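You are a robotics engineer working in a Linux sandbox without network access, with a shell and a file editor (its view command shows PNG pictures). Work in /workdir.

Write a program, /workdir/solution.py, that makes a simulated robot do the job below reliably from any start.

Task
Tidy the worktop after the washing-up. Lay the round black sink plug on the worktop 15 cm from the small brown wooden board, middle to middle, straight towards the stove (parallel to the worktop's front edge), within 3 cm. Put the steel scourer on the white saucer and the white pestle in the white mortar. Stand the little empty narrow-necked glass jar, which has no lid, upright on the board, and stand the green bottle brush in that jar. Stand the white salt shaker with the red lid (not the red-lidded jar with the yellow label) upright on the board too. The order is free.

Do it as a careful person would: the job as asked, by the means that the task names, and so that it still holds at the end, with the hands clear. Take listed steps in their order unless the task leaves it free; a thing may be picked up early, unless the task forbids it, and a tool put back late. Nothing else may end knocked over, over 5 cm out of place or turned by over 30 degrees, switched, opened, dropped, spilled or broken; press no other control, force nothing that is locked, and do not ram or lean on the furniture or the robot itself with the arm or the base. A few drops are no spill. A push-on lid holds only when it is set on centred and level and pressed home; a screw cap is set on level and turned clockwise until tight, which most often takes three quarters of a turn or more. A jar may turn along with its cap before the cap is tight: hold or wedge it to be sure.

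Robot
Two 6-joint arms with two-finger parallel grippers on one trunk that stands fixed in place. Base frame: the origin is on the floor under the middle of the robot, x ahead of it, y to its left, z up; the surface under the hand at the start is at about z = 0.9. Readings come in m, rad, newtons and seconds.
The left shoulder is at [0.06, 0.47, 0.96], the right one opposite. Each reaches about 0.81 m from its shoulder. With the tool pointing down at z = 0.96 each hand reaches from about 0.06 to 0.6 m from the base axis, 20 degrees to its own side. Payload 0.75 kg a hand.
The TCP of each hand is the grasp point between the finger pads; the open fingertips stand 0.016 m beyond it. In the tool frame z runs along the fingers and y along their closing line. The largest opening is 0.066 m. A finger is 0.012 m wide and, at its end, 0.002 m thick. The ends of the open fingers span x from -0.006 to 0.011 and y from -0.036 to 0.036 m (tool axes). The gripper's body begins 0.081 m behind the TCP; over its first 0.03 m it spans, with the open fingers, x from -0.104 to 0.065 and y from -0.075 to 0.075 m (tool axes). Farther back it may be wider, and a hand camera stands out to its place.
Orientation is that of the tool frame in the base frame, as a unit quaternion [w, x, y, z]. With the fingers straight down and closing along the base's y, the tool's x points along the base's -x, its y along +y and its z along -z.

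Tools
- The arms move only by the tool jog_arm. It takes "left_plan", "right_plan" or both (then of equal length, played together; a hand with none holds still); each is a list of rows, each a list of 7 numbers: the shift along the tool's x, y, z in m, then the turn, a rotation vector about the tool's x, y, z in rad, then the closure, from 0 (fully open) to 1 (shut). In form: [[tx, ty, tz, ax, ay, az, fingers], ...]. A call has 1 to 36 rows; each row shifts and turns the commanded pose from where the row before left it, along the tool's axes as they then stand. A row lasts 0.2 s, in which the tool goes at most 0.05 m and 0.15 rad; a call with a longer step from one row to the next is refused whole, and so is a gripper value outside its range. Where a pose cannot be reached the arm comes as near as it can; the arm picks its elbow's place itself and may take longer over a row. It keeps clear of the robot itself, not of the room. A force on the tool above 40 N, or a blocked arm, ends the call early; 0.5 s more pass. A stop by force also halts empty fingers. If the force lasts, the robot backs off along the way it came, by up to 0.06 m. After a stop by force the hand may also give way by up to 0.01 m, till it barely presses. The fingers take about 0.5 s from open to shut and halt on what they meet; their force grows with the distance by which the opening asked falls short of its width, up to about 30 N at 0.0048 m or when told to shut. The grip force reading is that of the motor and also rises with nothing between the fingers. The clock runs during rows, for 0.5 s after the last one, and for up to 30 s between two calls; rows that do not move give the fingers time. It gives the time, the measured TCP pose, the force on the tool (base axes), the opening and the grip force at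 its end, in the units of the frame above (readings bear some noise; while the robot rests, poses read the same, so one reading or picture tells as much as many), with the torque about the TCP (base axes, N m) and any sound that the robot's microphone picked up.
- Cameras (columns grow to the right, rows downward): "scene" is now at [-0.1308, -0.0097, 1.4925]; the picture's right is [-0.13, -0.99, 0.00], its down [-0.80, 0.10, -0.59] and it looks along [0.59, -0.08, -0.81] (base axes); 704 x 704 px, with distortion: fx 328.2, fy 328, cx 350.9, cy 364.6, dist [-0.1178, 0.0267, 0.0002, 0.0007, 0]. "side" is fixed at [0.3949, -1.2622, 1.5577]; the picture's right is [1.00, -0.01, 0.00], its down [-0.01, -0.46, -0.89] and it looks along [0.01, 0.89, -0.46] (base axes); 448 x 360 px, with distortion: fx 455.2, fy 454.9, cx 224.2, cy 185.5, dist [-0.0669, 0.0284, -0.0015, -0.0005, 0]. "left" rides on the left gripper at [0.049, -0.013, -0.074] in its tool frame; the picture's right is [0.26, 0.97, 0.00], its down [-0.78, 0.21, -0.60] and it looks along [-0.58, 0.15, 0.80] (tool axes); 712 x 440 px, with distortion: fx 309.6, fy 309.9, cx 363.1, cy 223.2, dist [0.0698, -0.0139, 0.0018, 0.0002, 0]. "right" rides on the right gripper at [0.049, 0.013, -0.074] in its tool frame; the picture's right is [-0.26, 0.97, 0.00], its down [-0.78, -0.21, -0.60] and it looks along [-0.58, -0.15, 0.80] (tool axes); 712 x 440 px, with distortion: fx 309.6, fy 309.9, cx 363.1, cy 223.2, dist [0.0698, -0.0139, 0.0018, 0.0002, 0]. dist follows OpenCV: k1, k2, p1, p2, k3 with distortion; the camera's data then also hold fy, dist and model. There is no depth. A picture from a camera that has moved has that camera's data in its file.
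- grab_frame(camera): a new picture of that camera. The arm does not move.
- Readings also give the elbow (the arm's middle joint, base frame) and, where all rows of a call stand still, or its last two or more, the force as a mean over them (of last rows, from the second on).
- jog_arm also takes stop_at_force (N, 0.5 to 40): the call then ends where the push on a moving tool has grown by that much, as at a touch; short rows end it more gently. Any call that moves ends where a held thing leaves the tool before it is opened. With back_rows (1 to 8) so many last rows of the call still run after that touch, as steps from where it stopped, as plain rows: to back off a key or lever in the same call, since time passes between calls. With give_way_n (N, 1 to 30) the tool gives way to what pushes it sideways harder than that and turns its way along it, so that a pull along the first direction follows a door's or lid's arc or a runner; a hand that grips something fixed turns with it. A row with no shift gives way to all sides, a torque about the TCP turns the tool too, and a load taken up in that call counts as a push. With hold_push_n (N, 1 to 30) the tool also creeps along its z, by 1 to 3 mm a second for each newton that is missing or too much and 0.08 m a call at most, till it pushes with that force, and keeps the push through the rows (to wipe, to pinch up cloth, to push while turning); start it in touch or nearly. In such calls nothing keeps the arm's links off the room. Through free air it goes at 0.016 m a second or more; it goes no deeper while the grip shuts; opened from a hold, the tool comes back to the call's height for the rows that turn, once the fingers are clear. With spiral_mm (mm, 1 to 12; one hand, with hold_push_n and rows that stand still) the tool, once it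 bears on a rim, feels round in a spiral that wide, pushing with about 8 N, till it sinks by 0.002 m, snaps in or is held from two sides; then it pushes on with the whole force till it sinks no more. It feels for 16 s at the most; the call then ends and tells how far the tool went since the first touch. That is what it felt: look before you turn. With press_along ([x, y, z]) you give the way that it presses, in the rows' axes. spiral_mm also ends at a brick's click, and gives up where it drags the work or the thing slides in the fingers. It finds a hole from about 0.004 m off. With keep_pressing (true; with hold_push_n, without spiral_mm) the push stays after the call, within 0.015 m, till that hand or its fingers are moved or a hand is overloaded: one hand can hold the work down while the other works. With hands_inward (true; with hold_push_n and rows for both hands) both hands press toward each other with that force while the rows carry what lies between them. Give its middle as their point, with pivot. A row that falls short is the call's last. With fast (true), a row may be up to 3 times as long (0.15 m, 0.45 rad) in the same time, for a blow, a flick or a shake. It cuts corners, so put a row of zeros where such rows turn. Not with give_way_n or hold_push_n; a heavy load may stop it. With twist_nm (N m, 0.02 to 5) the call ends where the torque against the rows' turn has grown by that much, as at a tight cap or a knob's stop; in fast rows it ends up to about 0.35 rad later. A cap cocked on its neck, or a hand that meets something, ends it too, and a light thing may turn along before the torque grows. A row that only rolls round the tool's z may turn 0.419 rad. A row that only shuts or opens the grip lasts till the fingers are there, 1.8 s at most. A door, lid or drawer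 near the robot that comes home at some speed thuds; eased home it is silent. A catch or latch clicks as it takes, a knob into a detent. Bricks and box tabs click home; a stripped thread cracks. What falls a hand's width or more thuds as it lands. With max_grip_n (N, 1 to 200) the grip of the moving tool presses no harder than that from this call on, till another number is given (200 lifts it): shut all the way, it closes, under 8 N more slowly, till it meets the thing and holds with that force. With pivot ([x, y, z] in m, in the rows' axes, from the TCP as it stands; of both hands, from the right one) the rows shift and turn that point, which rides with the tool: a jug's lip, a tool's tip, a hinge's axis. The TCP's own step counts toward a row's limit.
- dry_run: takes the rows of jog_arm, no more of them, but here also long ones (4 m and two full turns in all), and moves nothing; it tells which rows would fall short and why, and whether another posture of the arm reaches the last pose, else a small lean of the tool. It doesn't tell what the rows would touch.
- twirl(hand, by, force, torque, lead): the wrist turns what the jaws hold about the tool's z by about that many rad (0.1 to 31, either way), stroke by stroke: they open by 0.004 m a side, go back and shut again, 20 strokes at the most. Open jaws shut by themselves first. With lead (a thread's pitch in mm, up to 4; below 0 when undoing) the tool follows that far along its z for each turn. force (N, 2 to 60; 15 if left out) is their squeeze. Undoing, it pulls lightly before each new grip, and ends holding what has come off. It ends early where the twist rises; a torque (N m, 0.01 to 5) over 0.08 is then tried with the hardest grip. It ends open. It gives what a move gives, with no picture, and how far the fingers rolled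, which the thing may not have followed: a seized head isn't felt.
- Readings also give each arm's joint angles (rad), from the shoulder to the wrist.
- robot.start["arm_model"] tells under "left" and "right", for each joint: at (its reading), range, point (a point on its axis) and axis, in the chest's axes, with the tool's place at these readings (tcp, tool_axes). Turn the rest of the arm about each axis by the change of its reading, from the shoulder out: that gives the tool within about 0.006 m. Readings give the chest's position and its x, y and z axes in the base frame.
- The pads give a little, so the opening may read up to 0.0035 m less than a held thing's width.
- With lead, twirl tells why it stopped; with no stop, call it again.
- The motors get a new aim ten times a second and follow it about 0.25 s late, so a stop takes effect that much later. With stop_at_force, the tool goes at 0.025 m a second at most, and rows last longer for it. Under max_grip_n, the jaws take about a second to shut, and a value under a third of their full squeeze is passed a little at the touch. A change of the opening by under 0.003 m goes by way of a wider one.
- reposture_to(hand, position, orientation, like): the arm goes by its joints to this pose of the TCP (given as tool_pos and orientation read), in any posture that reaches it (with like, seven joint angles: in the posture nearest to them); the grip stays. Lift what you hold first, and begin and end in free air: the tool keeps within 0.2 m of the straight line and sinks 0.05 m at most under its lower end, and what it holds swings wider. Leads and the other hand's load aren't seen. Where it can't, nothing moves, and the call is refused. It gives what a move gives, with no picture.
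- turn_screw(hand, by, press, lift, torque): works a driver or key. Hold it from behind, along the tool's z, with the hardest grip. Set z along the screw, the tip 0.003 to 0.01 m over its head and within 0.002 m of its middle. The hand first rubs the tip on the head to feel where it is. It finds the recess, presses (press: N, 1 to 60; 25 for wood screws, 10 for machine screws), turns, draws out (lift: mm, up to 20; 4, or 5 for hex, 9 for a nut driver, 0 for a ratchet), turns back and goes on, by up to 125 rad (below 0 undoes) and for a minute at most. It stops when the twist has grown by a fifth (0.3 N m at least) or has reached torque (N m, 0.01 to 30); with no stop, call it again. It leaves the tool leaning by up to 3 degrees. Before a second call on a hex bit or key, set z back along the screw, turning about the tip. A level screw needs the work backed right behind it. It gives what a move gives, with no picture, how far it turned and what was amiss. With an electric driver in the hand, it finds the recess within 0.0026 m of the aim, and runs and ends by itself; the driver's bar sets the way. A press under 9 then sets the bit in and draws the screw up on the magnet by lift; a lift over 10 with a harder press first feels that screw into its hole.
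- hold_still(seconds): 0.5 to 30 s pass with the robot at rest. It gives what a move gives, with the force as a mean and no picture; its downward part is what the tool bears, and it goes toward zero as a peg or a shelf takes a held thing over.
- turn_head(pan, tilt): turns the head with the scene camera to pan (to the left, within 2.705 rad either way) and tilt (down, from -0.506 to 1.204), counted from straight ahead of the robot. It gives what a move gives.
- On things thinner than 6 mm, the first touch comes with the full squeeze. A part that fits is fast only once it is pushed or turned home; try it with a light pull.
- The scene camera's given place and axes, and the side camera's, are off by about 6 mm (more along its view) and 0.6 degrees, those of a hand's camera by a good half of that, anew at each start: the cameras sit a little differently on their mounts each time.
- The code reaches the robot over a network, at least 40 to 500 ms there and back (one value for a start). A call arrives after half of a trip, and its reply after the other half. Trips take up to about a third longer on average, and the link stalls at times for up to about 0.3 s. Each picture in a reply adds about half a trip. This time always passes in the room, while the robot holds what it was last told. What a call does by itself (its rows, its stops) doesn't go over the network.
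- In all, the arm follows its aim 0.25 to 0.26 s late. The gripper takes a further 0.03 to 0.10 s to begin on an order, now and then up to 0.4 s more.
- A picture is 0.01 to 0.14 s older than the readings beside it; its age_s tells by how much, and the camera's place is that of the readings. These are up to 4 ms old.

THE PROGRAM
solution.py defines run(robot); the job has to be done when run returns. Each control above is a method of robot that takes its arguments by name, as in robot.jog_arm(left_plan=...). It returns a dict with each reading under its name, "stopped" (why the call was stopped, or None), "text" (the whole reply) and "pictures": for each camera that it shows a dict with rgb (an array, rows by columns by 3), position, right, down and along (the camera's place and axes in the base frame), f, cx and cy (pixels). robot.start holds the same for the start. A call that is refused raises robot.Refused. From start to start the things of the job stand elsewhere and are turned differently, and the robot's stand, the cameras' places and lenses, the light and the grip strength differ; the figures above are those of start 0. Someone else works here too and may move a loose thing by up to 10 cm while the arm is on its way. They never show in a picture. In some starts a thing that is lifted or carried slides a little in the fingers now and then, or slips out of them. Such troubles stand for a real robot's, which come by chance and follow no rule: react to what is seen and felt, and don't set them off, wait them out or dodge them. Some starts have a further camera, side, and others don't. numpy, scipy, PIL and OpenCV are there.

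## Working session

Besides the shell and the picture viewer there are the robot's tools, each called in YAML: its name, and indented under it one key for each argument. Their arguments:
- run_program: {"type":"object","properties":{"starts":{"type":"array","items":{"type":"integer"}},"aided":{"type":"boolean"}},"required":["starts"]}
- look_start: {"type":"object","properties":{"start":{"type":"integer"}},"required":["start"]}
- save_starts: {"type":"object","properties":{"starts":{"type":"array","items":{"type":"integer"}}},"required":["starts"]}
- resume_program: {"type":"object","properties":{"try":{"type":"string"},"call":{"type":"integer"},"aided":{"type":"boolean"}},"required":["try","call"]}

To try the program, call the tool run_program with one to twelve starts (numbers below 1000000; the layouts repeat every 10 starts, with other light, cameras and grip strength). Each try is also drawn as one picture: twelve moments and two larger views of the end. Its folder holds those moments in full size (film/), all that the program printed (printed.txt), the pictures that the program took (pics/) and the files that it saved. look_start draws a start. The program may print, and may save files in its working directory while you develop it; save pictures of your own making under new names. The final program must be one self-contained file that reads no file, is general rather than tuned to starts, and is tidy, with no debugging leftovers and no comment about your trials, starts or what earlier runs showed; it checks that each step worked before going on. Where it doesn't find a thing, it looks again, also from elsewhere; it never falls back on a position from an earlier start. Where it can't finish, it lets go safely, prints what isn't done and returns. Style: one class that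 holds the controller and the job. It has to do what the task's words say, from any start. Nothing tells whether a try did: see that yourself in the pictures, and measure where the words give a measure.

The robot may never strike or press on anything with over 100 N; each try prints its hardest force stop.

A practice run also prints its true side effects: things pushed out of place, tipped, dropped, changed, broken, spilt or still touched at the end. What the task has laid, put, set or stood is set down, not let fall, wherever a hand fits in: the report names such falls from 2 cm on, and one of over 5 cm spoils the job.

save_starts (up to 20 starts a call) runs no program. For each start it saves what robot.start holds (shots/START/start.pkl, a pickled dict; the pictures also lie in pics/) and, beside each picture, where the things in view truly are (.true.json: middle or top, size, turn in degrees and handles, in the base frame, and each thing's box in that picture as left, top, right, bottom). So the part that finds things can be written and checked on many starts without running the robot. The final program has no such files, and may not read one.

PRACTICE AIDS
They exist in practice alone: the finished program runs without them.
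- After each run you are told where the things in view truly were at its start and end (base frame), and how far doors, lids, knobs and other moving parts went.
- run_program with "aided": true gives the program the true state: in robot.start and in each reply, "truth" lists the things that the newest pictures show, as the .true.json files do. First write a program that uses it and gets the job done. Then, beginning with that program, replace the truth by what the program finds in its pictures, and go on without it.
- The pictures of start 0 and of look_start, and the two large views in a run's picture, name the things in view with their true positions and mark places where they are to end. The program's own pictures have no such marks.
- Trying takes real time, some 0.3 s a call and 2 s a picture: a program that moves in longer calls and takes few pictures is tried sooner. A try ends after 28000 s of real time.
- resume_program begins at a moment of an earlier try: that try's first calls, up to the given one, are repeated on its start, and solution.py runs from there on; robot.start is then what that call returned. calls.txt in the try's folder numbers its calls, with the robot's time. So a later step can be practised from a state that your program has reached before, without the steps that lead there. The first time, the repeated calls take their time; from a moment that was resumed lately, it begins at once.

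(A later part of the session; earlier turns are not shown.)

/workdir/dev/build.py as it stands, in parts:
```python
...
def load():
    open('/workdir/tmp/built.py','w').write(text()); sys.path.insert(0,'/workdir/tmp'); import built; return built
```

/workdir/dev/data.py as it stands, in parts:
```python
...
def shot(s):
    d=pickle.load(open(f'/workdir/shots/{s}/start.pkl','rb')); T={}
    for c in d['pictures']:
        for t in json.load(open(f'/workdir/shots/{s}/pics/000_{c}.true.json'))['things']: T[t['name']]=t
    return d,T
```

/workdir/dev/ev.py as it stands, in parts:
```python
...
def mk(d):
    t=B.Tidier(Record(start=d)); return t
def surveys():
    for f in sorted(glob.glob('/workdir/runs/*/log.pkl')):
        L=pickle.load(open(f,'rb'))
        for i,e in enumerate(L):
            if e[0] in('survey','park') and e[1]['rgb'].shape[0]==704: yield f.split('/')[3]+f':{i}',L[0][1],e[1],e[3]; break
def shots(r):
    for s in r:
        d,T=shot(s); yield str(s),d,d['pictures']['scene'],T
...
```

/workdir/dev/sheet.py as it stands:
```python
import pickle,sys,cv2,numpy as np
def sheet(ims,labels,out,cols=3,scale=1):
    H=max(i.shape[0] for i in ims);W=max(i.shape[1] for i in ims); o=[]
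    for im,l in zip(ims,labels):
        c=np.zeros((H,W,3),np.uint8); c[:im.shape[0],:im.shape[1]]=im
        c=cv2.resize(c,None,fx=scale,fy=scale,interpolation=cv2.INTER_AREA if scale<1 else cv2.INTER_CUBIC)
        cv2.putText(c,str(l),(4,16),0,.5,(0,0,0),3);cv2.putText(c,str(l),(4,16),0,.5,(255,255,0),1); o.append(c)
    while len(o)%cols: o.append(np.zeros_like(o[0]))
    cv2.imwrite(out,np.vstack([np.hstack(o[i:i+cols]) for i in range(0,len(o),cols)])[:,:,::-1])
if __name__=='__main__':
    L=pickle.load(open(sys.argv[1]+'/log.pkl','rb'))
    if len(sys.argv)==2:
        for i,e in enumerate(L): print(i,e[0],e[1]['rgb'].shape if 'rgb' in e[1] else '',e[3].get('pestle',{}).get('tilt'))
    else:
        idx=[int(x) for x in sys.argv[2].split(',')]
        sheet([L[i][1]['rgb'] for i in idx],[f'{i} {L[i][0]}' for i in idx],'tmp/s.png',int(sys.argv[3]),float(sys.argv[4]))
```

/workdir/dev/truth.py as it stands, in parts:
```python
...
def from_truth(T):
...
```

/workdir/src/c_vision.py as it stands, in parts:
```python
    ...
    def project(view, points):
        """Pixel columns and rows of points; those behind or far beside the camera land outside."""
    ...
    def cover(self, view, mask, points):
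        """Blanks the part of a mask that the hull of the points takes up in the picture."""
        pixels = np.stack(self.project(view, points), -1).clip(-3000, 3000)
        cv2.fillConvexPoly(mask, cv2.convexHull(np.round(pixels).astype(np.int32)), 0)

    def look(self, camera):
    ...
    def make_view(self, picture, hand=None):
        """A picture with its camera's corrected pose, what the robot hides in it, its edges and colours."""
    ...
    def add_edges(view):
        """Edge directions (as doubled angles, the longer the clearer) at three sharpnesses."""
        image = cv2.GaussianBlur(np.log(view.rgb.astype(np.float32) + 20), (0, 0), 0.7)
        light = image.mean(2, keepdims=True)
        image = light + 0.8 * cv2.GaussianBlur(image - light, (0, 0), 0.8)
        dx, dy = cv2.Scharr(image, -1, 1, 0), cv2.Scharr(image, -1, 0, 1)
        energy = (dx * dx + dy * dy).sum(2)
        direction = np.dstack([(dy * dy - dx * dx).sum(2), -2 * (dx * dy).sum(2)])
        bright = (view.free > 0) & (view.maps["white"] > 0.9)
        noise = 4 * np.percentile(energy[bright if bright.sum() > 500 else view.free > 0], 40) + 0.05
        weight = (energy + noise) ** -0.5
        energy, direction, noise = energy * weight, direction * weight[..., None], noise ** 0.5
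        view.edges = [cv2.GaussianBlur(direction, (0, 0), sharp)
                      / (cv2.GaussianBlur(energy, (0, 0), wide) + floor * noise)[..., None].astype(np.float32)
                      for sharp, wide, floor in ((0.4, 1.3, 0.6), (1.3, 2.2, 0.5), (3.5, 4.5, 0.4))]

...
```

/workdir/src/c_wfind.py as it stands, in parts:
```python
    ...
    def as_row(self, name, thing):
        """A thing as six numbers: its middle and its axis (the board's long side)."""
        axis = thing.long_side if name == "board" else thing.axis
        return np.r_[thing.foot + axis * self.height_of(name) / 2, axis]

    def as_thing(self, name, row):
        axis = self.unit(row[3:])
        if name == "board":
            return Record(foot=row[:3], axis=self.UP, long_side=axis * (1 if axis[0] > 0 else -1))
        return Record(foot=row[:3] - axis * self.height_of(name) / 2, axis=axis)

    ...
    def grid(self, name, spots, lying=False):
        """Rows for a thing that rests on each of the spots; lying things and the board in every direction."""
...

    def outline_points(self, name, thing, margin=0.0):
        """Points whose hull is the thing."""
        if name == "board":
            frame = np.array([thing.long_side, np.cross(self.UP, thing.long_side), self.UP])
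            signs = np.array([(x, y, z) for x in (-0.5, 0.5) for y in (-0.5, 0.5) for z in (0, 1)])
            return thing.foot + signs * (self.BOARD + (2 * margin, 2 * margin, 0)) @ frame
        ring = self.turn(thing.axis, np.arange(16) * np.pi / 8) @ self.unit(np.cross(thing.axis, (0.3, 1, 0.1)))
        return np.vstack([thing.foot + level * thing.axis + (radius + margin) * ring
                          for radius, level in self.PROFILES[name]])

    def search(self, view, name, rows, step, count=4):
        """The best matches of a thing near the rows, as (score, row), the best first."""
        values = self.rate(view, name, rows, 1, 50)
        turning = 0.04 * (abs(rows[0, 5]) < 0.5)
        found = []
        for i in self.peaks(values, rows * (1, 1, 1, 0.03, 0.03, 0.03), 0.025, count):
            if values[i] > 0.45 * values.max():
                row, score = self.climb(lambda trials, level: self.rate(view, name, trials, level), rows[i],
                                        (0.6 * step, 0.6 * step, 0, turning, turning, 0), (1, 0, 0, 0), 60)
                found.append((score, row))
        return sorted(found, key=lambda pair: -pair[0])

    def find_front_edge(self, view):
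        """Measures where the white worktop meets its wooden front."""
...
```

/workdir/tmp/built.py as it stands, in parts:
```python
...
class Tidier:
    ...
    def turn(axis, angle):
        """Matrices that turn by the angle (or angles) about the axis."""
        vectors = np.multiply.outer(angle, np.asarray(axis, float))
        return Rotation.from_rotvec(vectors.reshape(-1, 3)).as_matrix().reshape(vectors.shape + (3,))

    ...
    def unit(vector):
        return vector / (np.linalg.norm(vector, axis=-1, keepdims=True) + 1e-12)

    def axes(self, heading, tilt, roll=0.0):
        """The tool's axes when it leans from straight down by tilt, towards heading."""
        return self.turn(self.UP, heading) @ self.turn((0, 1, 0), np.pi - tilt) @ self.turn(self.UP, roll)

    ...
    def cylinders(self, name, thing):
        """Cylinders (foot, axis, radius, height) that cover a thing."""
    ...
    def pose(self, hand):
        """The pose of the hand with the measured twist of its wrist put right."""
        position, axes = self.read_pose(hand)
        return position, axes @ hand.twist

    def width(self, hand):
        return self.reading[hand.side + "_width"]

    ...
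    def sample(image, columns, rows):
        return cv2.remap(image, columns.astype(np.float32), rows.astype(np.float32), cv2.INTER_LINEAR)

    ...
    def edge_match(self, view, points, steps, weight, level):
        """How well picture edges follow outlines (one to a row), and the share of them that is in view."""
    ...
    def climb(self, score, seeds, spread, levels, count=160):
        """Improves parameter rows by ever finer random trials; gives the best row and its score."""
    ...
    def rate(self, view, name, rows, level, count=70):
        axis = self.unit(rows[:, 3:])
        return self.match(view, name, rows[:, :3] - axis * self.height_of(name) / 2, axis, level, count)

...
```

View /workdir/tmp/s.png

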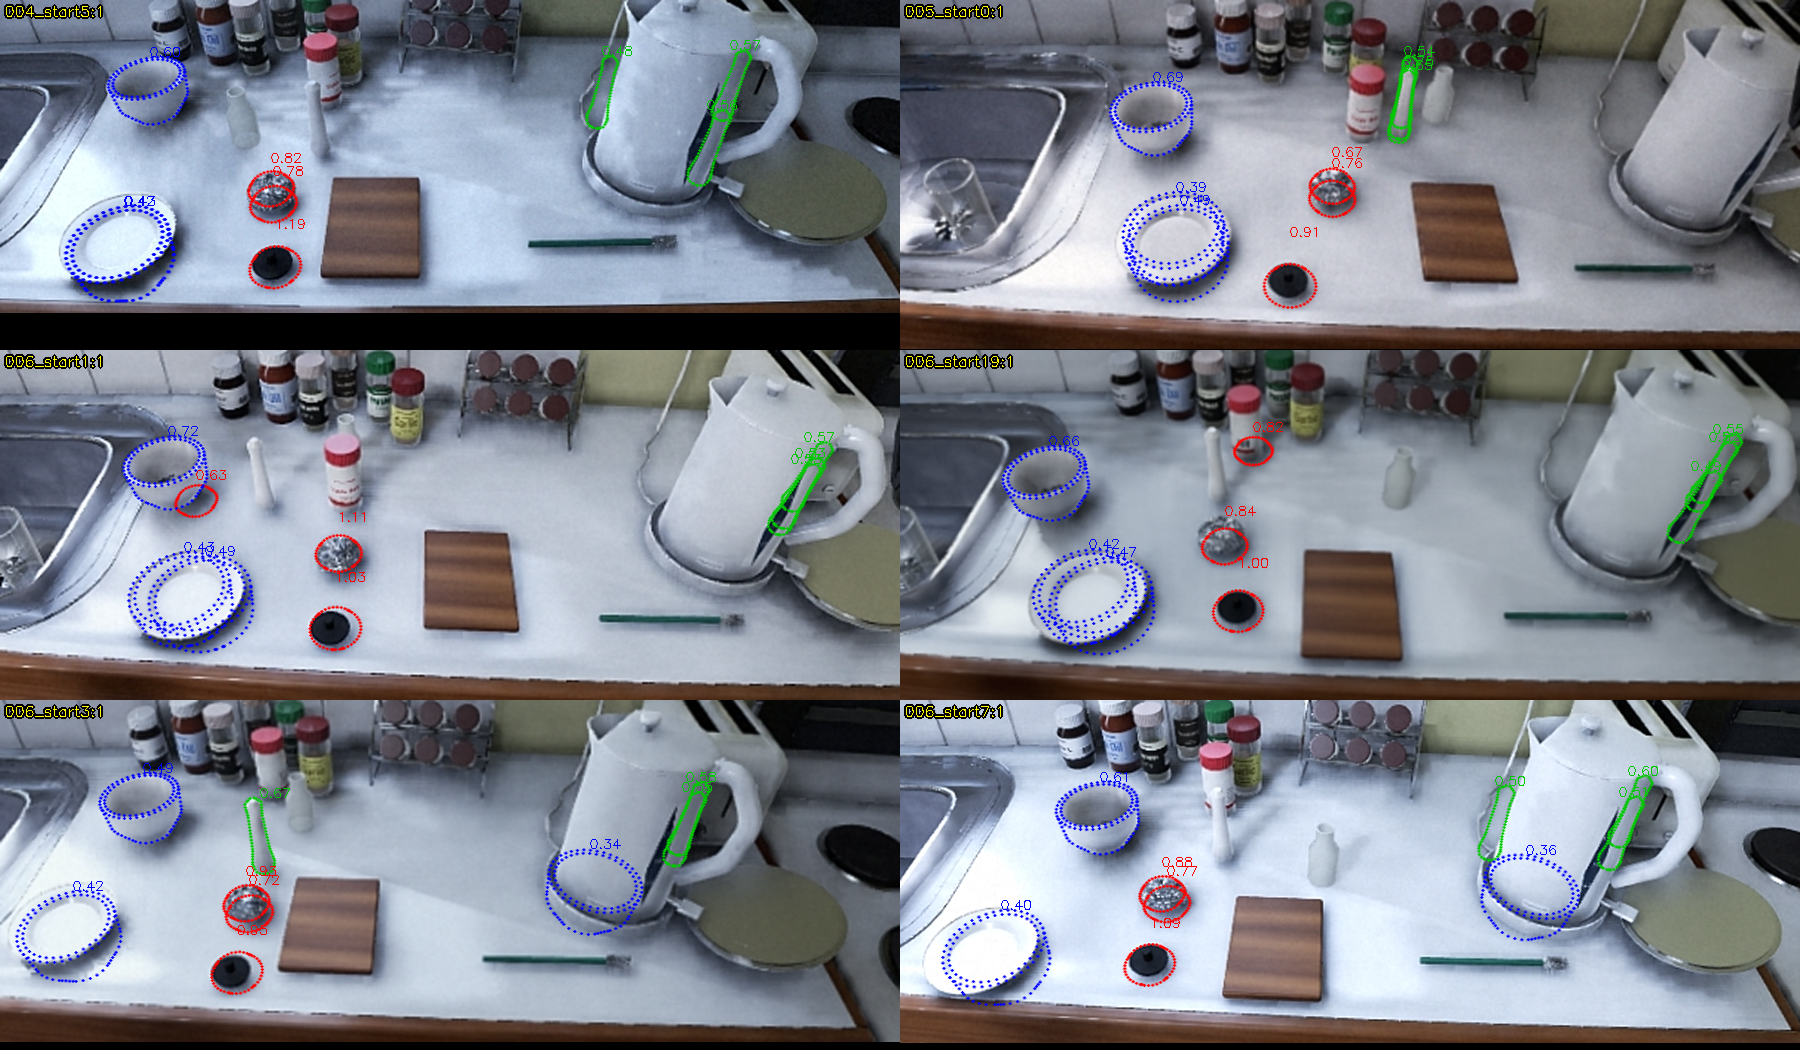

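```bash
cd /workdir && python3 - <<'E'
import re
p='src/c_wfind.py'; s=open(p).read()
a=s.index('    def outline_points'); b=s.index('    def search')
s=s[:a]+'''    def hide(self, view, name, thing, margin=0.002):
        """Leaves the part of the picture that a thing takes up out of later matches."""
        for foot, axis, radius, height in self.cylinders(name, thing):
            ring = self.turn(axis, np.arange(16) * np.pi / 8) @ self.unit(np.cross(axis, (0.3, 1, 0.1)))
            points = foot + (radius + margin) * ring + np.linspace(0, height, 6)[:, None, None] * axis
            self.cover(view, view.free, points.reshape(-1, 3))

'''+s[b:]
open(p,'w').write(s)
p='src/c_vision.py'; s=open(p).read()
s=s.replace('''        pixels = np.stack(self.project(view, points), -1).clip(-3000, 3000)
        cv2.fillConvexPoly(mask, cv2.convexHull(np.round(pixels).astype(np.int32)), 0)
''','''        points = points[self.unit(points - view.position) @ view.axes[2] > 0.3]
        if len(points):
            pixels = np.stack(self.project(view, points), -1)
            cv2.fillConvexPoly(mask, cv2.convexHull(np.round(pixels).astype(np.int32)), 0)
''')
open(p,'w').write(s)
E
cat > dev/t2.py <<'E'
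from ev import *
import itertools
src=itertools.chain(surveys(),shots(range(0,int(sys.argv[1]))))
names=['board','kettle','brush','plug','shaker','spice jar','saucer','mortar','scourer','pestle','jar']
show=sys.argv[2].split(',')
for n,d,c,T in src:
    t=mk(d); v=t.make_view(c); th,fr=from_truth(T)
    try: t.find_front_edge(v)
    except t.Setback: t.front=fr
    s=f'{n:14s}|'; off=np.zeros(6)
    for name in names:
        step={'board':.014,'brush':.012,'kettle':.012,'saucer':.008,'mortar':.008}.get(name,.006)
        x,y=np.meshgrid(np.arange(t.front+.02,t.front+.5,step),np.arange(-.62,.55,step))
        rows=t.grid(name,np.c_[x.ravel(),y.ravel(),0*x.ravel()+.9],name=='brush')
        F=t.search(v,name,rows,step)
        if F and F[0][0]>.3 and name!='board': t.hide(v,name,t.as_thing(name,F[0][1]))
        if name=='board': off[:2]=(F[0][1]-t.as_row(name,th[name]))[:2]
        if name not in show: continue
        if name not in th: s+=f' {name[:4]} hidden {F[0][0]:.2f}       |'; continue
        tr=t.as_row(name,th[name])+off
        good=[f for f in F if np.linalg.norm((f[1]-tr)[:2])<.035]; bad=[f for f in F if np.linalg.norm((f[1]-tr)[:2])>=.035]
        s+=f' {name[:4]} '+(f'{good[0][0]:.2f} {1000*(good[0][1]-tr)[0]:3.0f} {1000*(good[0][1]-tr)[1]:3.0f}' if good else '---- --- ---')+(f' /{bad[0][0]:.2f}' if bad else ' /    ')+('!' if bad and(not good or bad[0][0]>good[0][0]) else ' ')+'|'
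    print(s,flush=True)
E
python3 dev/t2.py 20 shaker,saucer,mortar,scourer,pestle,jar
```

```text
004_start5:1  | shak 0.56  10   3 /0.35 | sauc 0.77  -6   3 /0.47 | mort 0.60  12   8 /0.41 | scou 0.82   8   5 /0.77 | pest 0.52 -19  -3 /0.52 | jar 0.47   7   6 /0.27 |
005_start0:1  | shak 0.65  -4   0 /     | sauc 0.59  -5  -2 /0.44 | mort 0.69  -4  -1 /0.51 | scou 0.75 -25  -3 /0.85!| pest 0.77  -4   1 /0.44 | jar 0.64  -3   1 /     |
006_start1:1  | shak 0.47  -3   0 /0.23 | sauc 0.74  -2  -3 /0.43 | mort 0.72  -2  -2 /0.46 | scou 1.11  -0  -2 /0.87 | pest 0.55  -2  -1 /0.42 | jar 0.42  -3  -1 /0.28 |
006_start19:1 | shak 0.60   3   4 /0.33 | sauc 0.78  -8   4 /0.47 | mort 0.66  -2   7 /0.44 | scou 0.84 -22  -4 /0.81 | pest 0.52   4   6 /0.38 | jar 0.52   7  -0 /0.26 |
006_start3:1  | shak 0.68  -5   1 /     | sauc 0.51  -4  -2 /0.41 | mort 0.49   1  -1 /0.39 | scou 0.93  -1  -0 /0.86 | pest 0.67  -2   0 /0.57 | jar 0.36  -2   1 /0.21 |
006_start7:1  | shak 0.57  -4   0 /     | sauc 0.68  -2  -2 /0.44 | mort 0.61  -4  -1 /0.41 | scou 0.88  -2   2 /0.90!| pest ---- --- --- /0.51!| jar 0.52  -2   2 /0.26 |
0             | shak 0.66  -4   1 /     | sauc 0.66  -5  -2 /0.44 | mort 0.74  -4  -1 /0.52 | scou 0.98  -1  -1 /0.72 | pest 0.77  -2   2 /0.55 | jar 0.68  -1   1 /0.26 |
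1             | shak 0.49  -1  -1 /0.20 | sauc 0.76  -2  -3 /     | mort ---- --- --- /0.42!| scou 0.98   1  -1 /0.80 | pest 0.44 -24  -8 /0.44 | jar 0.51  -2  -1 /0.23 |
2             | shak 0.58   4   2 /     | sauc ---- --- --- /0.41!| mort 0.45 -31   9 /0.39 | scou 0.79 -23  -9 /0.70 | pest ---- --- --- /0.58!| jar 0.29   3   2 /0.27 |
3             | shak 0.67  -3   1 /     | sauc 0.48  -3  -2 /     | mort ---- --- --- /0.35!| scou 0.92   1  -0 /0.88 | pest 0.61 -19  -5 /0.50 | jar 0.32  -1  -0 /0.27 |
4             | shak 0.40   5   4 /0.24 | sauc 0.74 -10   2 /0.42 | mort ---- --- --- /0.46!| scou 0.83 -10   3 /0.73 | pest 0.54  -6   1 /0.63!| jar 0.40   4   2 /0.25 |
5             | shak 0.52  12   3 /0.34 | sauc 0.75  -6   2 /0.44 | mort ---- --- --- /0.42!| scou 0.83 -14  -1 /0.71 | pest 0.54 -17  -2 /0.54!| jar 0.39   7   6 /0.23 |
6             | shak ---- --- --- /0.19!| sauc 0.61  -9  -5 /     | mort ---- --- --- /0.44!| scou 1.06  -3  -6 /0.80 | pest ---- --- --- /0.46!| jar 0.25   5  -7 /0.23 |
7             | shak 0.53  -4  -0 /     | sauc 0.68  -3  -2 /0.36 | mort ---- --- --- /0.42!| scou 0.90 -22  -8 /0.82 | pest ---- --- --- /0.66!| jar 0.35  -2   0 /0.26 |
8             | shak ---- --- --- /0.09!| sauc ---- --- --- /0.39!| mort ---- --- --- /0.37!| scou 0.73 -21  -0 /0.69 | pest 0.60   4   4 /0.53 | jar ---- --- --- /0.42!|
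9             | shak 0.67 -13   0 /     | sauc 0.70  -8  -6 /0.46 | mort 0.60 -10  -5 /0.43 | scou 0.82  -4  -1 /0.76 | pest ---- --- --- /0.46!| jar ---- --- --- /0.24!|
10            | shak 0.70  -3  -0 /     | sauc 0.79  -4  -2 /0.48 | mort 0.71  -4  -2 /0.50 | scou 1.14  -2  -5 /0.77 | pest 0.76  -3   1 /0.51 | jar 0.53  -3  -0 /     |
11            | shak 0.60   6   4 /     | sauc 0.81  -6   2 /     | mort ---- --- --- /0.45!| scou 0.95   4   2 /0.93 | pest 0.57   6   7 /0.40 | jar 0.45  11   5 /0.25 |
12            | shak 0.50  -3   2 /     | sauc 0.61  -6  -5 /0.41 | mort ---- --- --- /0.42!| scou 0.89 -12  -9 /0.80 | pest 0.56  -7  -2 /0.66!| jar 0.51   1   0 /0.25 |
13            | shak 0.68   1   0 /     | sauc 0.56   0  -4 /     | mort ---- --- --- /0.35!| scou 0.74   5   0 /0.90!| pest 0.61 -25  -8 /0.43 | jar 0.28   1  -1 /0.22 |
14            | shak 0.06  20  -5 /0.15!| sauc ---- --- --- /0.55!| mort ---- --- --- /0.38!| scou 1.03 -19  -5 /0.70 | pest 0.46 -15 -10 /0.41 | jar ---- --- --- /0.22!|
15            | shak 0.58   6   1 /     | sauc 0.58   3   3 /     | mort ---- --- --- /0.46!| scou 0.84 -22  -6 /0.70 | pest 0.52 -24  -7 /0.37 | jar 0.40   3   2 /0.21 |
16            | shak 0.46  -1  -2 /0.20 | sauc 0.58  -2  -2 /0.37 | mort ---- --- --- /0.41!| scou 1.13  -1  -1 /0.93 | pest ---- --- --- /0.65!| jar ---- --- --- /0.30!|
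17            | shak 0.55  -1  -1 /     | sauc 0.71  -4  -2 /0.26 | mort ---- --- --- /0.37!| scou 0.91  -5   1 /0.94!| pest ---- --- --- /0.52!| jar 0.45  -0   1 /0.26 |
18            | shak ---- --- --- /0.12!| sauc 0.78  -5   1 /     | mort ---- --- --- /0.46!| scou 0.83 -25  -6 /0.69 | pest 0.67  -0   1 /0.59 | jar ---- --- --- /0.24!|
19            | shak ---- --- --- /0.15!| sauc 0.76  -9  -1 /0.47 | mort 0.74  -4   5 /0.43 | scou 0.75 -18  -2 /0.71 | pest ---- --- --- /0.46!| jar 0.38   5  -2 /0.28 |
```

```bash
cd /workdir && python3 - <<'E'
p='src/c_vision.py'; s=open(p).read()
s=s.replace('''        weight = (energy + noise) ** -0.5
        energy, direction, noise = energy * weight, direction * weight[..., None], noise ** 0.5
''','''        soft = sum((cv2.GaussianBlur(slope, (0, 0), 2.2) ** 2).sum(2) for slope in (dx, dy))
        crisp = np.clip((np.sqrt(energy / (soft + 1e-6)) - 1.05) / 0.5, 0, 1)
        weight = (energy + noise) ** -0.5
        energy, direction, noise = energy * weight, direction * (weight * crisp)[..., None], noise ** 0.5
''')
open(p,'w').write(s)
E
cat > dev/t4.py <<'E'
from ev import *
import itertools
name=sys.argv[1]; ims=[];lab=[]; H=40
for n,d,c,T in itertools.chain(surveys(),shots([2,4,12,13,17,18])):
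    t=mk(d); v=t.make_view(c); th,fr=from_truth(T)
    u,w=t.project(v,t.as_row(name,th[name])[:3]); u,w=int(u),int(w); sl=np.s_[w-H:w+H,u-H:u+H]
    e=v.edges[0][sl]; hsv=np.dstack([(np.arctan2(e[...,1],e[...,0])/np.pi*90)%180,0*e[...,0]+255,np.clip(np.linalg.norm(e,axis=2)*220,0,255)]).astype(np.uint8)
    m=np.uint8(np.clip(v.maps[sys.argv[2]][sl],0,1)*255)
    ims.append(np.hstack([c['rgb'][sl],cv2.cvtColor(hsv,cv2.COLOR_HSV2RGB),np.dstack([m]*3)])); lab.append(n)
sheet(ims,lab,'tmp/s.png',3,2.4)
E
python3 dev/t4.py pestle speckled; python3 dev/t2.py 0 shaker,saucer,mortar,scourer,pestle,jar
```

```text
004_start5:1  | shak 0.47  11   3 /0.33 | sauc 0.75  -6   3 /0.42 | mort 0.56  12   8 /0.35 | scou 0.78   6   3 /0.61 | pest 0.39 -17  -2 /0.46!| jar 0.46   6   6 /0.20 |
005_start0:1  | shak 0.63  -4   0 /     | sauc 0.59  -6  -2 /0.33 | mort 0.66  -5  -1 /0.26 | scou 0.68  -2  -3 /0.59 | pest 0.73  -4   1 /     | jar 0.62  -2   1 /     |
006_start1:1  | shak 0.42  -2   0 /0.22 | sauc 0.73  -2  -3 /0.40 | mort 0.70  -2  -2 /0.33 | scou 1.07  -1  -2 /0.76 | pest 0.56  -0  -0 /0.42 | jar 0.40  -3  -0 /0.22 |
006_start19:1 | shak 0.56   4   5 /0.30 | sauc 0.77  -9   4 /0.42 | mort 0.63  -3   8 /0.31 | scou 0.80   3   5 /0.57 | pest 0.52   3   6 /0.33 | jar 0.52   6   1 /     |
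006_start3:1  | shak 0.66  -5   1 /     | sauc 0.50  -5  -2 /0.33 | mort 0.42   1  -1 /0.29 | scou 0.89  -1  -0 /0.72 | pest 0.62  -3   1 /0.50 | jar 0.35  -2   1 /0.24 |
006_start7:1  | shak 0.55  -4  -0 /0.16 | sauc 0.67  -4  -2 /0.30 | mort 0.52  -5  -1 /0.38 | scou 0.83  -3   1 /0.72 | pest ---- --- --- /0.51!| jar 0.50  -2   2 /0.22 |
```

View /workdir/tmp/s.png

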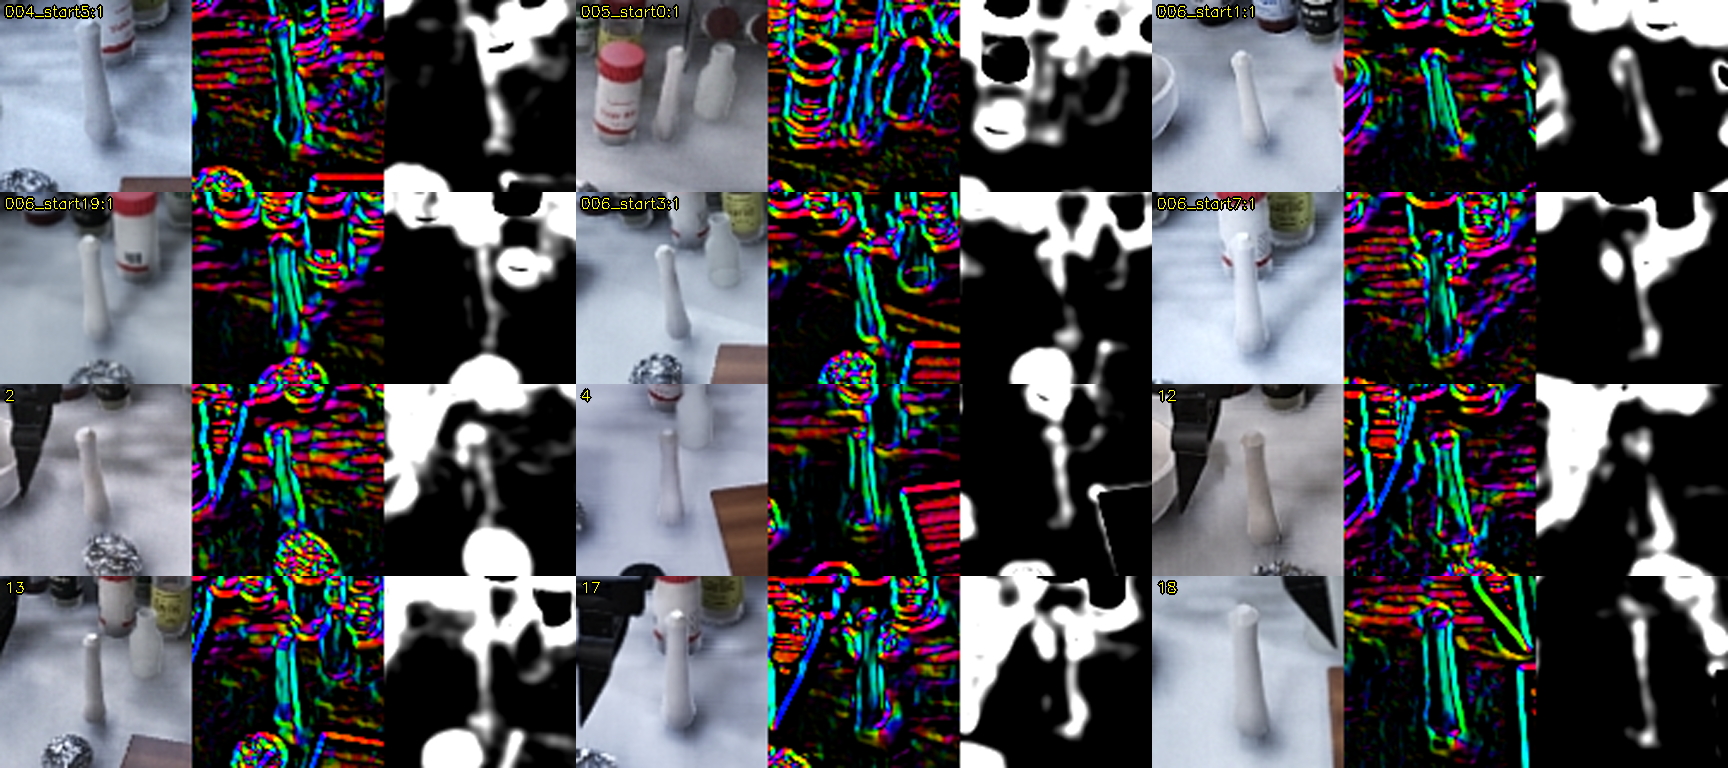

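```bash
cd /workdir && cat > dev/t5.py <<'E'
from ev import *
import itertools
for n,d,c,T in itertools.chain(surveys(),shots(range(20))):
    t=mk(d); v=t.make_view(c); th,fr=from_truth(T); name='pestle'
    if name not in th: continue
    r,sc=t.climb(lambda R,l:t.rate(v,name,R,l),t.as_row(name,th[name]),(.004,.005,0,0,0,0),(1,0,0))
    p=t.as_thing(name,r); L=np.log(cv2.GaussianBlur(c['rgb'].astype(np.float32),(0,0),.8)+6); w=L[...,0]-L[...,2]; li=L.mean(2)
    o=[]
    for m in (w,li):
      for dy in (-.028,0,.028):
        o.append(t.sample(m,*t.project(v,(p.foot+np.array([[0,dy,z] for z in np.linspace(.02,.08,10)]))[None])).mean())
    print(n,'warm %.3f light %.2f'%(o[1]-(o[0]+o[2])/2,o[4]-(o[3]+o[5])/2),end=' | ')
E
python3 dev/t5.py; python3 dev/sheet.py runs/006_start7 | head -12; python3 - <<'E'
import sys; sys.path.insert(0,'/workdir/dev')
from ev import *
ims=[];lab=[]
for r in (1,3,7):
    L=pickle.load(open(f'/workdir/runs/006_start{r}/log.pkl','rb'))
    for i in (2,4,5): ims.append(L[i][1]['rgb']); lab.append(f'{r}:{i} {L[i][0]}')
sheet(ims,lab,'/workdir/tmp/s.png',3,.85)
E
```

```text
004_start5:1 warm 0.021 light -0.14 | 005_start0:1 warm 0.024 light 0.44 | 006_start1:1 warm 0.070 light 0.02 | 006_start19:1 warm 0.077 light 0.06 | 006_start3:1 warm 0.005 light -0.24 | 006_start7:1 warm 0.054 light 0.05 | 0 warm 0.035 light 0.53 | 1 warm 0.021 light -0.54 | 2 warm 0.075 light -0.14 | 3 warm -0.005 light -0.25 | 4 warm 0.031 light -0.07 | 5 warm 0.010 light -0.22 | 6 warm 0.084 light 0.46 | 7 warm 0.029 light -0.10 | 8 warm 0.041 light -0.17 | 9 warm 0.048 light 0.00 | 10 warm -0.029 light 0.69 | 11 warm 0.041 light -0.10 | 12 warm 0.096 light -0.08 | 13 warm 0.042 light -0.43 | 14 warm -0.007 light 0.10 | 15 warm 0.041 light -0.17 | 16 warm 0.055 light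 0.04 | 17 warm 0.055 light -0.06 | 18 warm 0.031 light -0.18 | 19 warm -0.029 light -1.78 | 0 start  0
1 survey (704, 704, 3) 0
2 calib (440, 712, 3) 0
3 calib (440, 712, 3) 0
4 back (440, 712, 3) 0
5 calib (440, 712, 3) 0
6 calib (440, 712, 3) 0
7 back (440, 712, 3) 0
8 examine scourer (440, 712, 3) 0
9 examine scourer (440, 712, 3) 0
10 examine pestle (440, 712, 3) 0
11 examine pestle (440, 712, 3) 0
```

View /workdir/tmp/s.png

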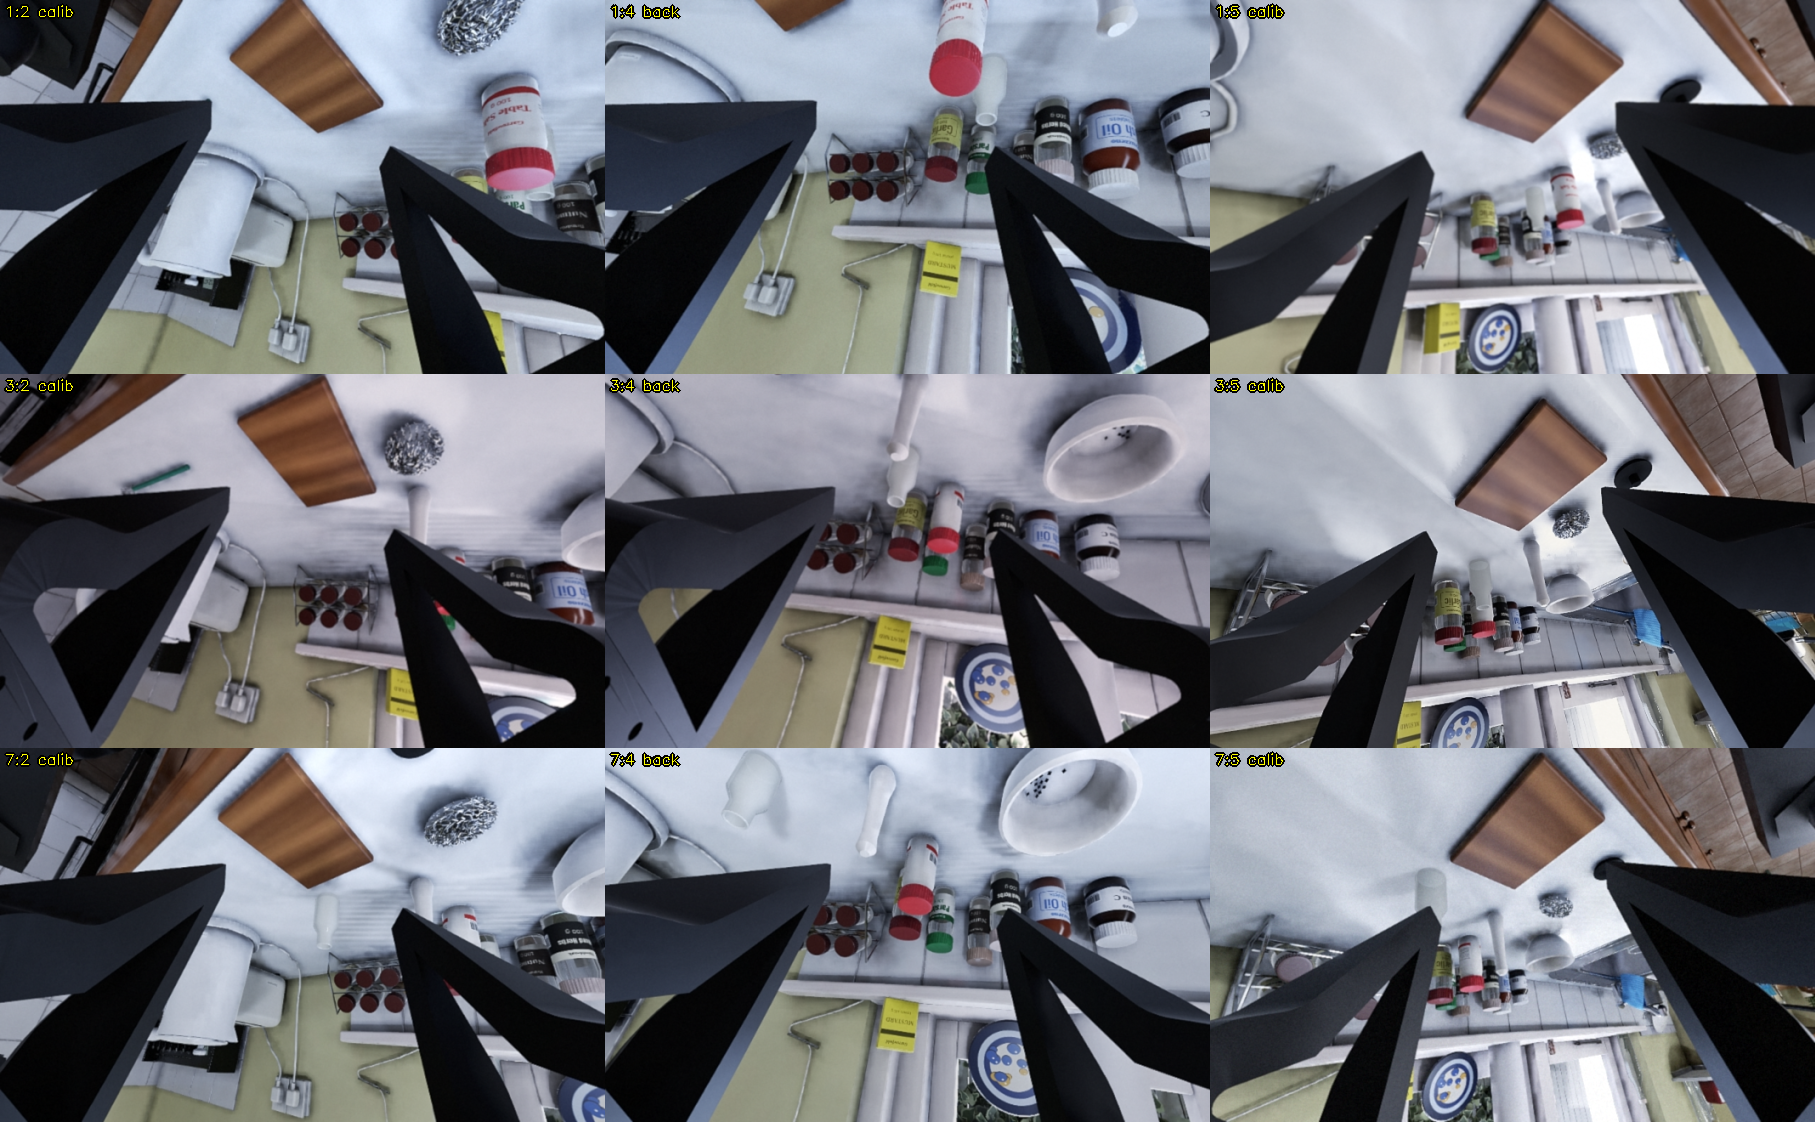

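```bash
cd /workdir && cat > dev/tips.py <<'E'
from ev import *
from scipy.optimize import minimize
V=[]
for s in range(40):
    d,T=shot(s); t=mk(d)
    for side in('left','right'):
        h=t.hands[side]; v=t.make_view(d['pictures'][side],h); v.free[:]=1; p,R=t.pose(h)
        v.position=R.T@(v.position-p); v.axes=v.axes@R; v.w=t.width(h); v.side=side; v.s=s
        v.edges=[e[:300] for e in v.edges]; v.maps={'dark':v.maps['dark'][:300].copy()}; v.rgb=v.rgb[:300].copy(); v.edges=[e.copy() for e in v.edges]; v.free=v.free[:300].copy(); V.append(v)
def model(g,w):
    xa,xb,z,yi,th,sa,sb,sy=g; L=.022
    C=np.array([(xa-sa*L,yi,z-L),(xa,yi,z),(xb,yi,z),(xb,yi+th,z),(xb+sb*L,yi+th+sy*L,z-L)])+(0,w/2,0)
    P=[];S=[]
    for sg in(1,-1):
        for a,b,n in((0,1,10),(1,2,8),(3,4,10)):
            A,Bb=C[a]*(1,sg,1),C[b]*(1,sg,1); P.append(A+(Bb-A)*((np.arange(n)+.5)/n)[:,None]); S.append(np.tile((Bb-A)/n,(n,1)))
    return np.vstack(P),np.vstack(S)
def score(v,g,offs,l):
    P,S=model(g,v.w); return t.edge_match(v,np.float32(P-offs[:,None]),np.float32(S+0*offs[:,None]),np.ones((len(offs),len(P))),l)[0]
g=np.array([-.005,.009,.016,0,.002,.4,.3,.43])
for it in range(4):
    O=[];SC=[]
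    for v in V:
        o,sc=t.climb(lambda o,l:score(v,g,o,l),np.zeros(3),(.004,)*3,(2,2,1,1,0,0,0),200); O.append(o); SC.append(sc)
    O=np.array(O); SC=np.array(SC); ok=SC>np.percentile(SC,25); m=O[ok].mean(0)
    print(it,'score',np.percentile(SC,[0,10,50,90]),'mean',m*1000,'L',O[::2].mean(0)*1000,'R',O[1::2].mean(0)*1000,'sd',O[ok].std(0)*1000)
    g[0]-=m[0];g[1]-=m[0];g[2]-=m[2];O-=m*(1,0,1)
    sc=np.array([.001]*5+[.05]*3)
    r=minimize(lambda q:-np.mean([score(v,g+q*sc,o[None],0 if it else 1)[0] for v,o,k in zip(V,O,ok) if k]),np.zeros(8),method='Powell',options=dict(maxfev=300,xtol=.05)); g=g+r.x*sc; print(g*([1000]*5+[1]*3),r.fun)
ims=[];lab=[]
for i in list(np.argsort(SC)[:4])+[0,1]:
    v=V[i]; im=cv2.resize(v.rgb[90:260,140:570],None,fx=2,fy=2,interpolation=cv2.INTER_CUBIC)
    for a,b in zip(*t.project(v,model(g,v.w)[0]-O[i])): cv2.circle(im,(int((a-140)*2+.5),int((b-90)*2+.5)),1,(255,0,0),-1)
    ims.append(im); lab.append(f'{v.s} {v.side} {SC[i]:.2f} {O[i]*1000}')
sheet(ims,lab,'tmp/s.png',2,1)
E
time python3 dev/tips.py
```

```text
0 score [0.2592 0.3031 0.3383 0.3943] mean [0.3804 0.3258 4.6427] L [0.4294 0.975  4.4435] R [ 0.0063 -0.233   5.5754] sd [2.6661 2.3166 4.3018]
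[-6.7307  9.929  11.1721 -0.0862  2.1714  0.1599  0.2152  0.4274] -0.5087788827600475
1 score [0.4916 0.5448 0.6572 0.8127] mean [-1.4938  0.3784  5.2111] L [-1.4328  0.6133  4.7929] R [-1.3399 -0.3316  4.2497] sd [2.8089 2.4232 3.8631]
[-5.0854 11.5373  5.8836 -0.1301  2.193   0.1556  0.2093  0.4267] -0.7132792327591067
2 score [0.4945 0.5861 0.734  0.8308] mean [-1.0291  0.1571  2.8506] L [-0.7516  0.9801  1.8842] R [-1.2164 -0.075   2.7585] sd [2.6991 2.1923 2.6665]
[-3.862  12.5238  3.1096 -0.1398  2.2275  0.162   0.2082  0.4308] -0.7653903423760426
3 score [0.5112 0.6054 0.7529 0.8294] mean [-0.4024  0.1914  0.5064] L [-0.2491  0.9044  0.3519] R [-0.5514 -0.1943  1.065 ] sd [2.566  2.2491 2.6142]
[-3.3407 12.9275  2.5962 -0.1398  2.236   0.1674  0.2077  0.4306] -0.7724790123440554
real	0m24.324s
user	0m22.438s
sys	0m1.626s
```

View /workdir/tmp/s.png

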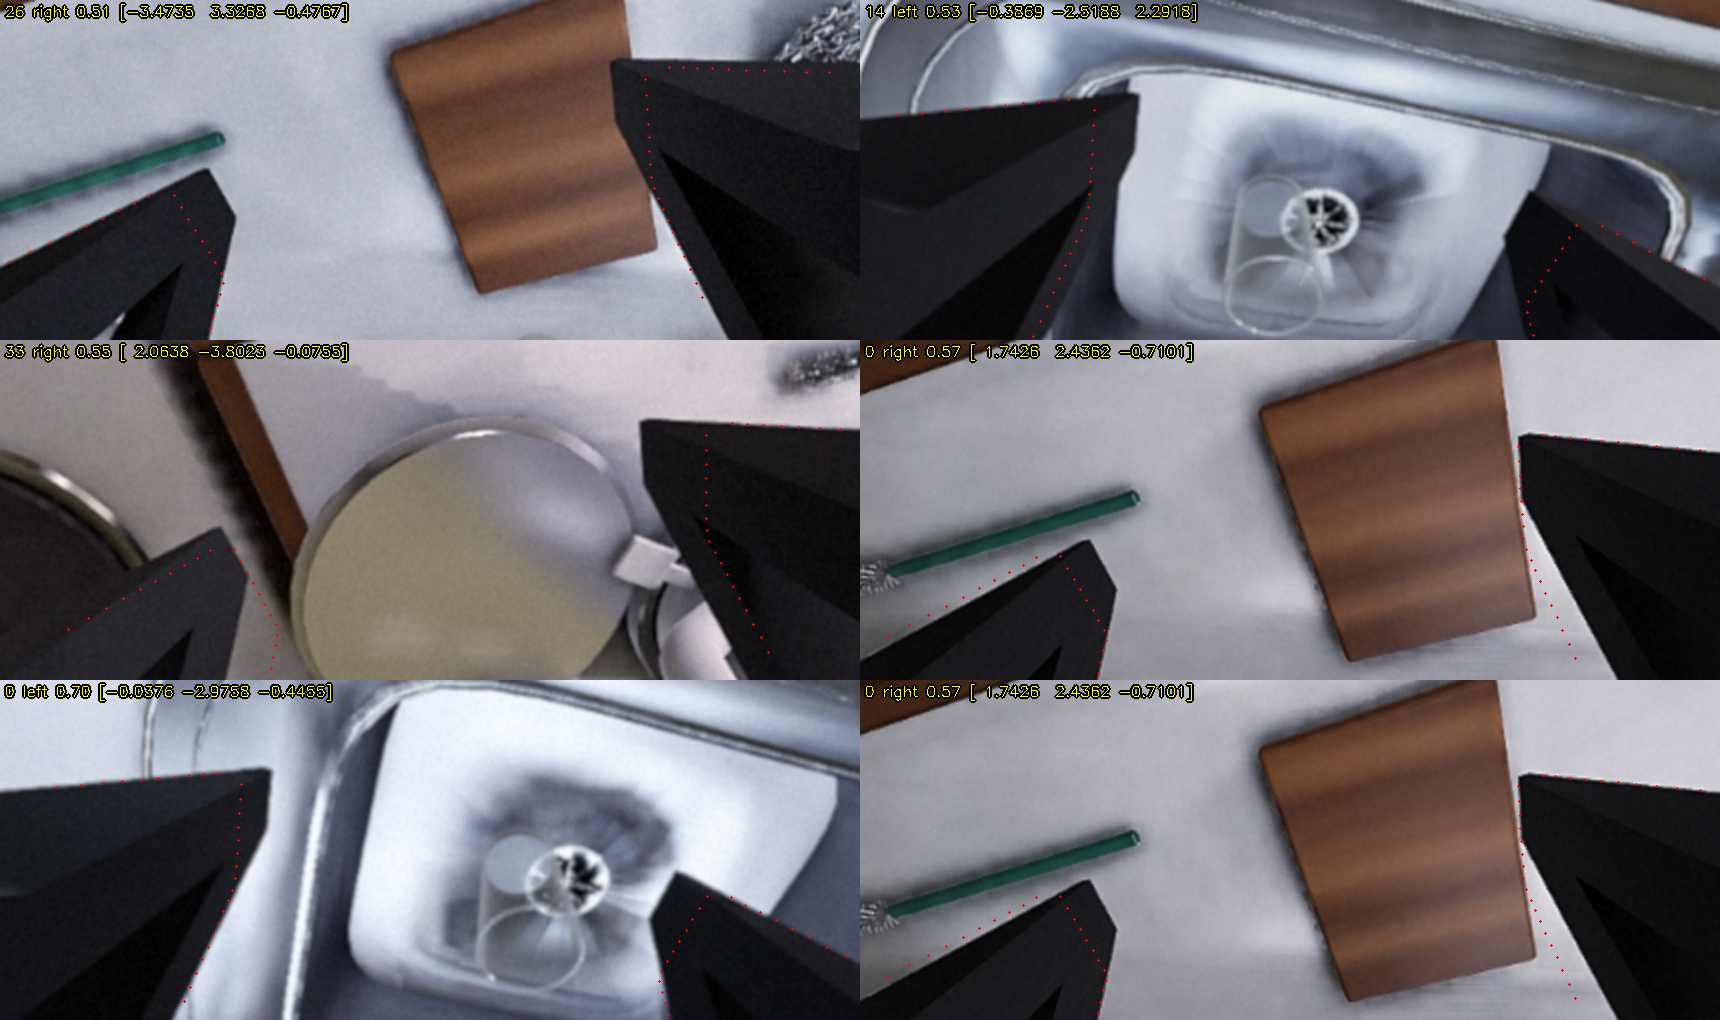

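```bash
cd /workdir && python3 - <<'E'
s=open('dev/tips.py').read()
s=s.replace("g=np.array([-.005,.009,.016,0,.002,.4,.3,.43])","g=np.array([-.005,.009,.016,0,.002,.25,.25,.3])")
s=s.replace("v.rgb=v.rgb[:300].copy();","v.rgb=v.rgb[:300].copy(); v.L=cv2.GaussianBlur(np.log(v.rgb.mean(2,dtype=np.float32)+20),(0,0),.8);")
s=s.replace("    P,S=model(g,v.w); return t.edge_match(v,np.float32(P-offs[:,None]),np.float32(S+0*offs[:,None]),np.ones((len(offs),len(P))),l)[0]",
"""    P,S=model(g,v.w); P=P-offs[:,None]; u,w=t.project(v,P); u2,w2=t.project(v,P+S*.1); du,dw=u2-u,w2-w; n=np.hypot(du,dw)*np.repeat([1,-1],28)/(1.2,3,8)[l]
    return np.tanh((t.sample(v.L,u+dw/n,w-du/n)-t.sample(v.L,u-dw/n,w+du/n))*SG).mean(1)""")
s=s.replace("V=[]\n","V=[]; SG=-1\n",1)
s=s.replace("    g[0]-=m[0];g[1]-=m[0];g[2]-=m[2];O-=m*(1,0,1)\n","    if it: g[0]-=m[0];g[1]-=m[0];g[2]-=m[2];O-=m*(1,0,1)\n")
s=s.replace("range(4):","range(6):")
open('dev/tips.py','w').write(s)
E
time python3 dev/tips.py
```

```text
0 score [0.0036 0.0254 0.0591 0.0988] mean [-3.2387 -2.0233  0.0616] L [-1.6359 -1.0997 -0.5192] R [-4.3745 -0.8319 -0.3679] sd [7.7334 7.3591 4.7029]
[-5.145   8.9457 16.0396 -0.0996  2.4534  0.2453  0.261   0.2798] -0.122459605
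1 score [0.0111 0.0228 0.0614 0.099 ] mean [-2.979  -1.0528 -1.164 ] L [-2.6651 -0.2397 -1.3791] R [-2.291  -0.2987 -0.8924] sd [8.751  7.0241 5.0004]
[-2.166  11.9248 17.2035 -0.0996  2.4534  0.2453  0.261   0.2798] -0.07367781
2 score [0.0149 0.033  0.0744 0.1117] mean [-6.0479 -2.6778 -1.6048] L [-5.8903 -2.5156 -1.5262] R [-5.2365 -1.1673 -0.8368] sd [5.1282 6.8969 4.8458]
[ 3.8819 17.9458 18.8103 -0.0997  2.5254  0.2448  0.2639  0.2708] -0.08485638
3 score [0.0165 0.0484 0.0888 0.1355] mean [-5.4826 -1.2296 -1.4706] L [-3.8358 -2.7401 -2.5929] R [-4.9244  0.1921  0.2127] sd [6.2577 6.6179 5.6811]
[ 9.3642 23.4277 20.281  -0.0997  2.5254  0.2456  0.2629  0.2684] -0.10186508
4 score [0.019  0.0592 0.089  0.1356] mean [-5.0704 -0.618  -2.3856] L [-3.2849 -2.3031 -3.4965] R [-4.7467  1.5705  0.0136] sd [5.7996 6.6479 4.567 ]
[14.435  28.5799 22.6729 -0.0996  2.5284  0.2457  0.2585  0.2612] -0.10618024
5 score [0.0425 0.0619 0.096  0.1384] mean [-3.2288 -0.275  -0.5087] L [-2.787  -0.679  -2.3454] R [-4.0112  0.3496  0.9419] sd [5.1883 6.3052 5.4222]
[17.6627 31.8088 23.1817 -0.0997  2.5284  0.2457  0.2585  0.2612] -0.11134103
real	0m26.089s
user	0m24.801s
sys	0m1.267s
```

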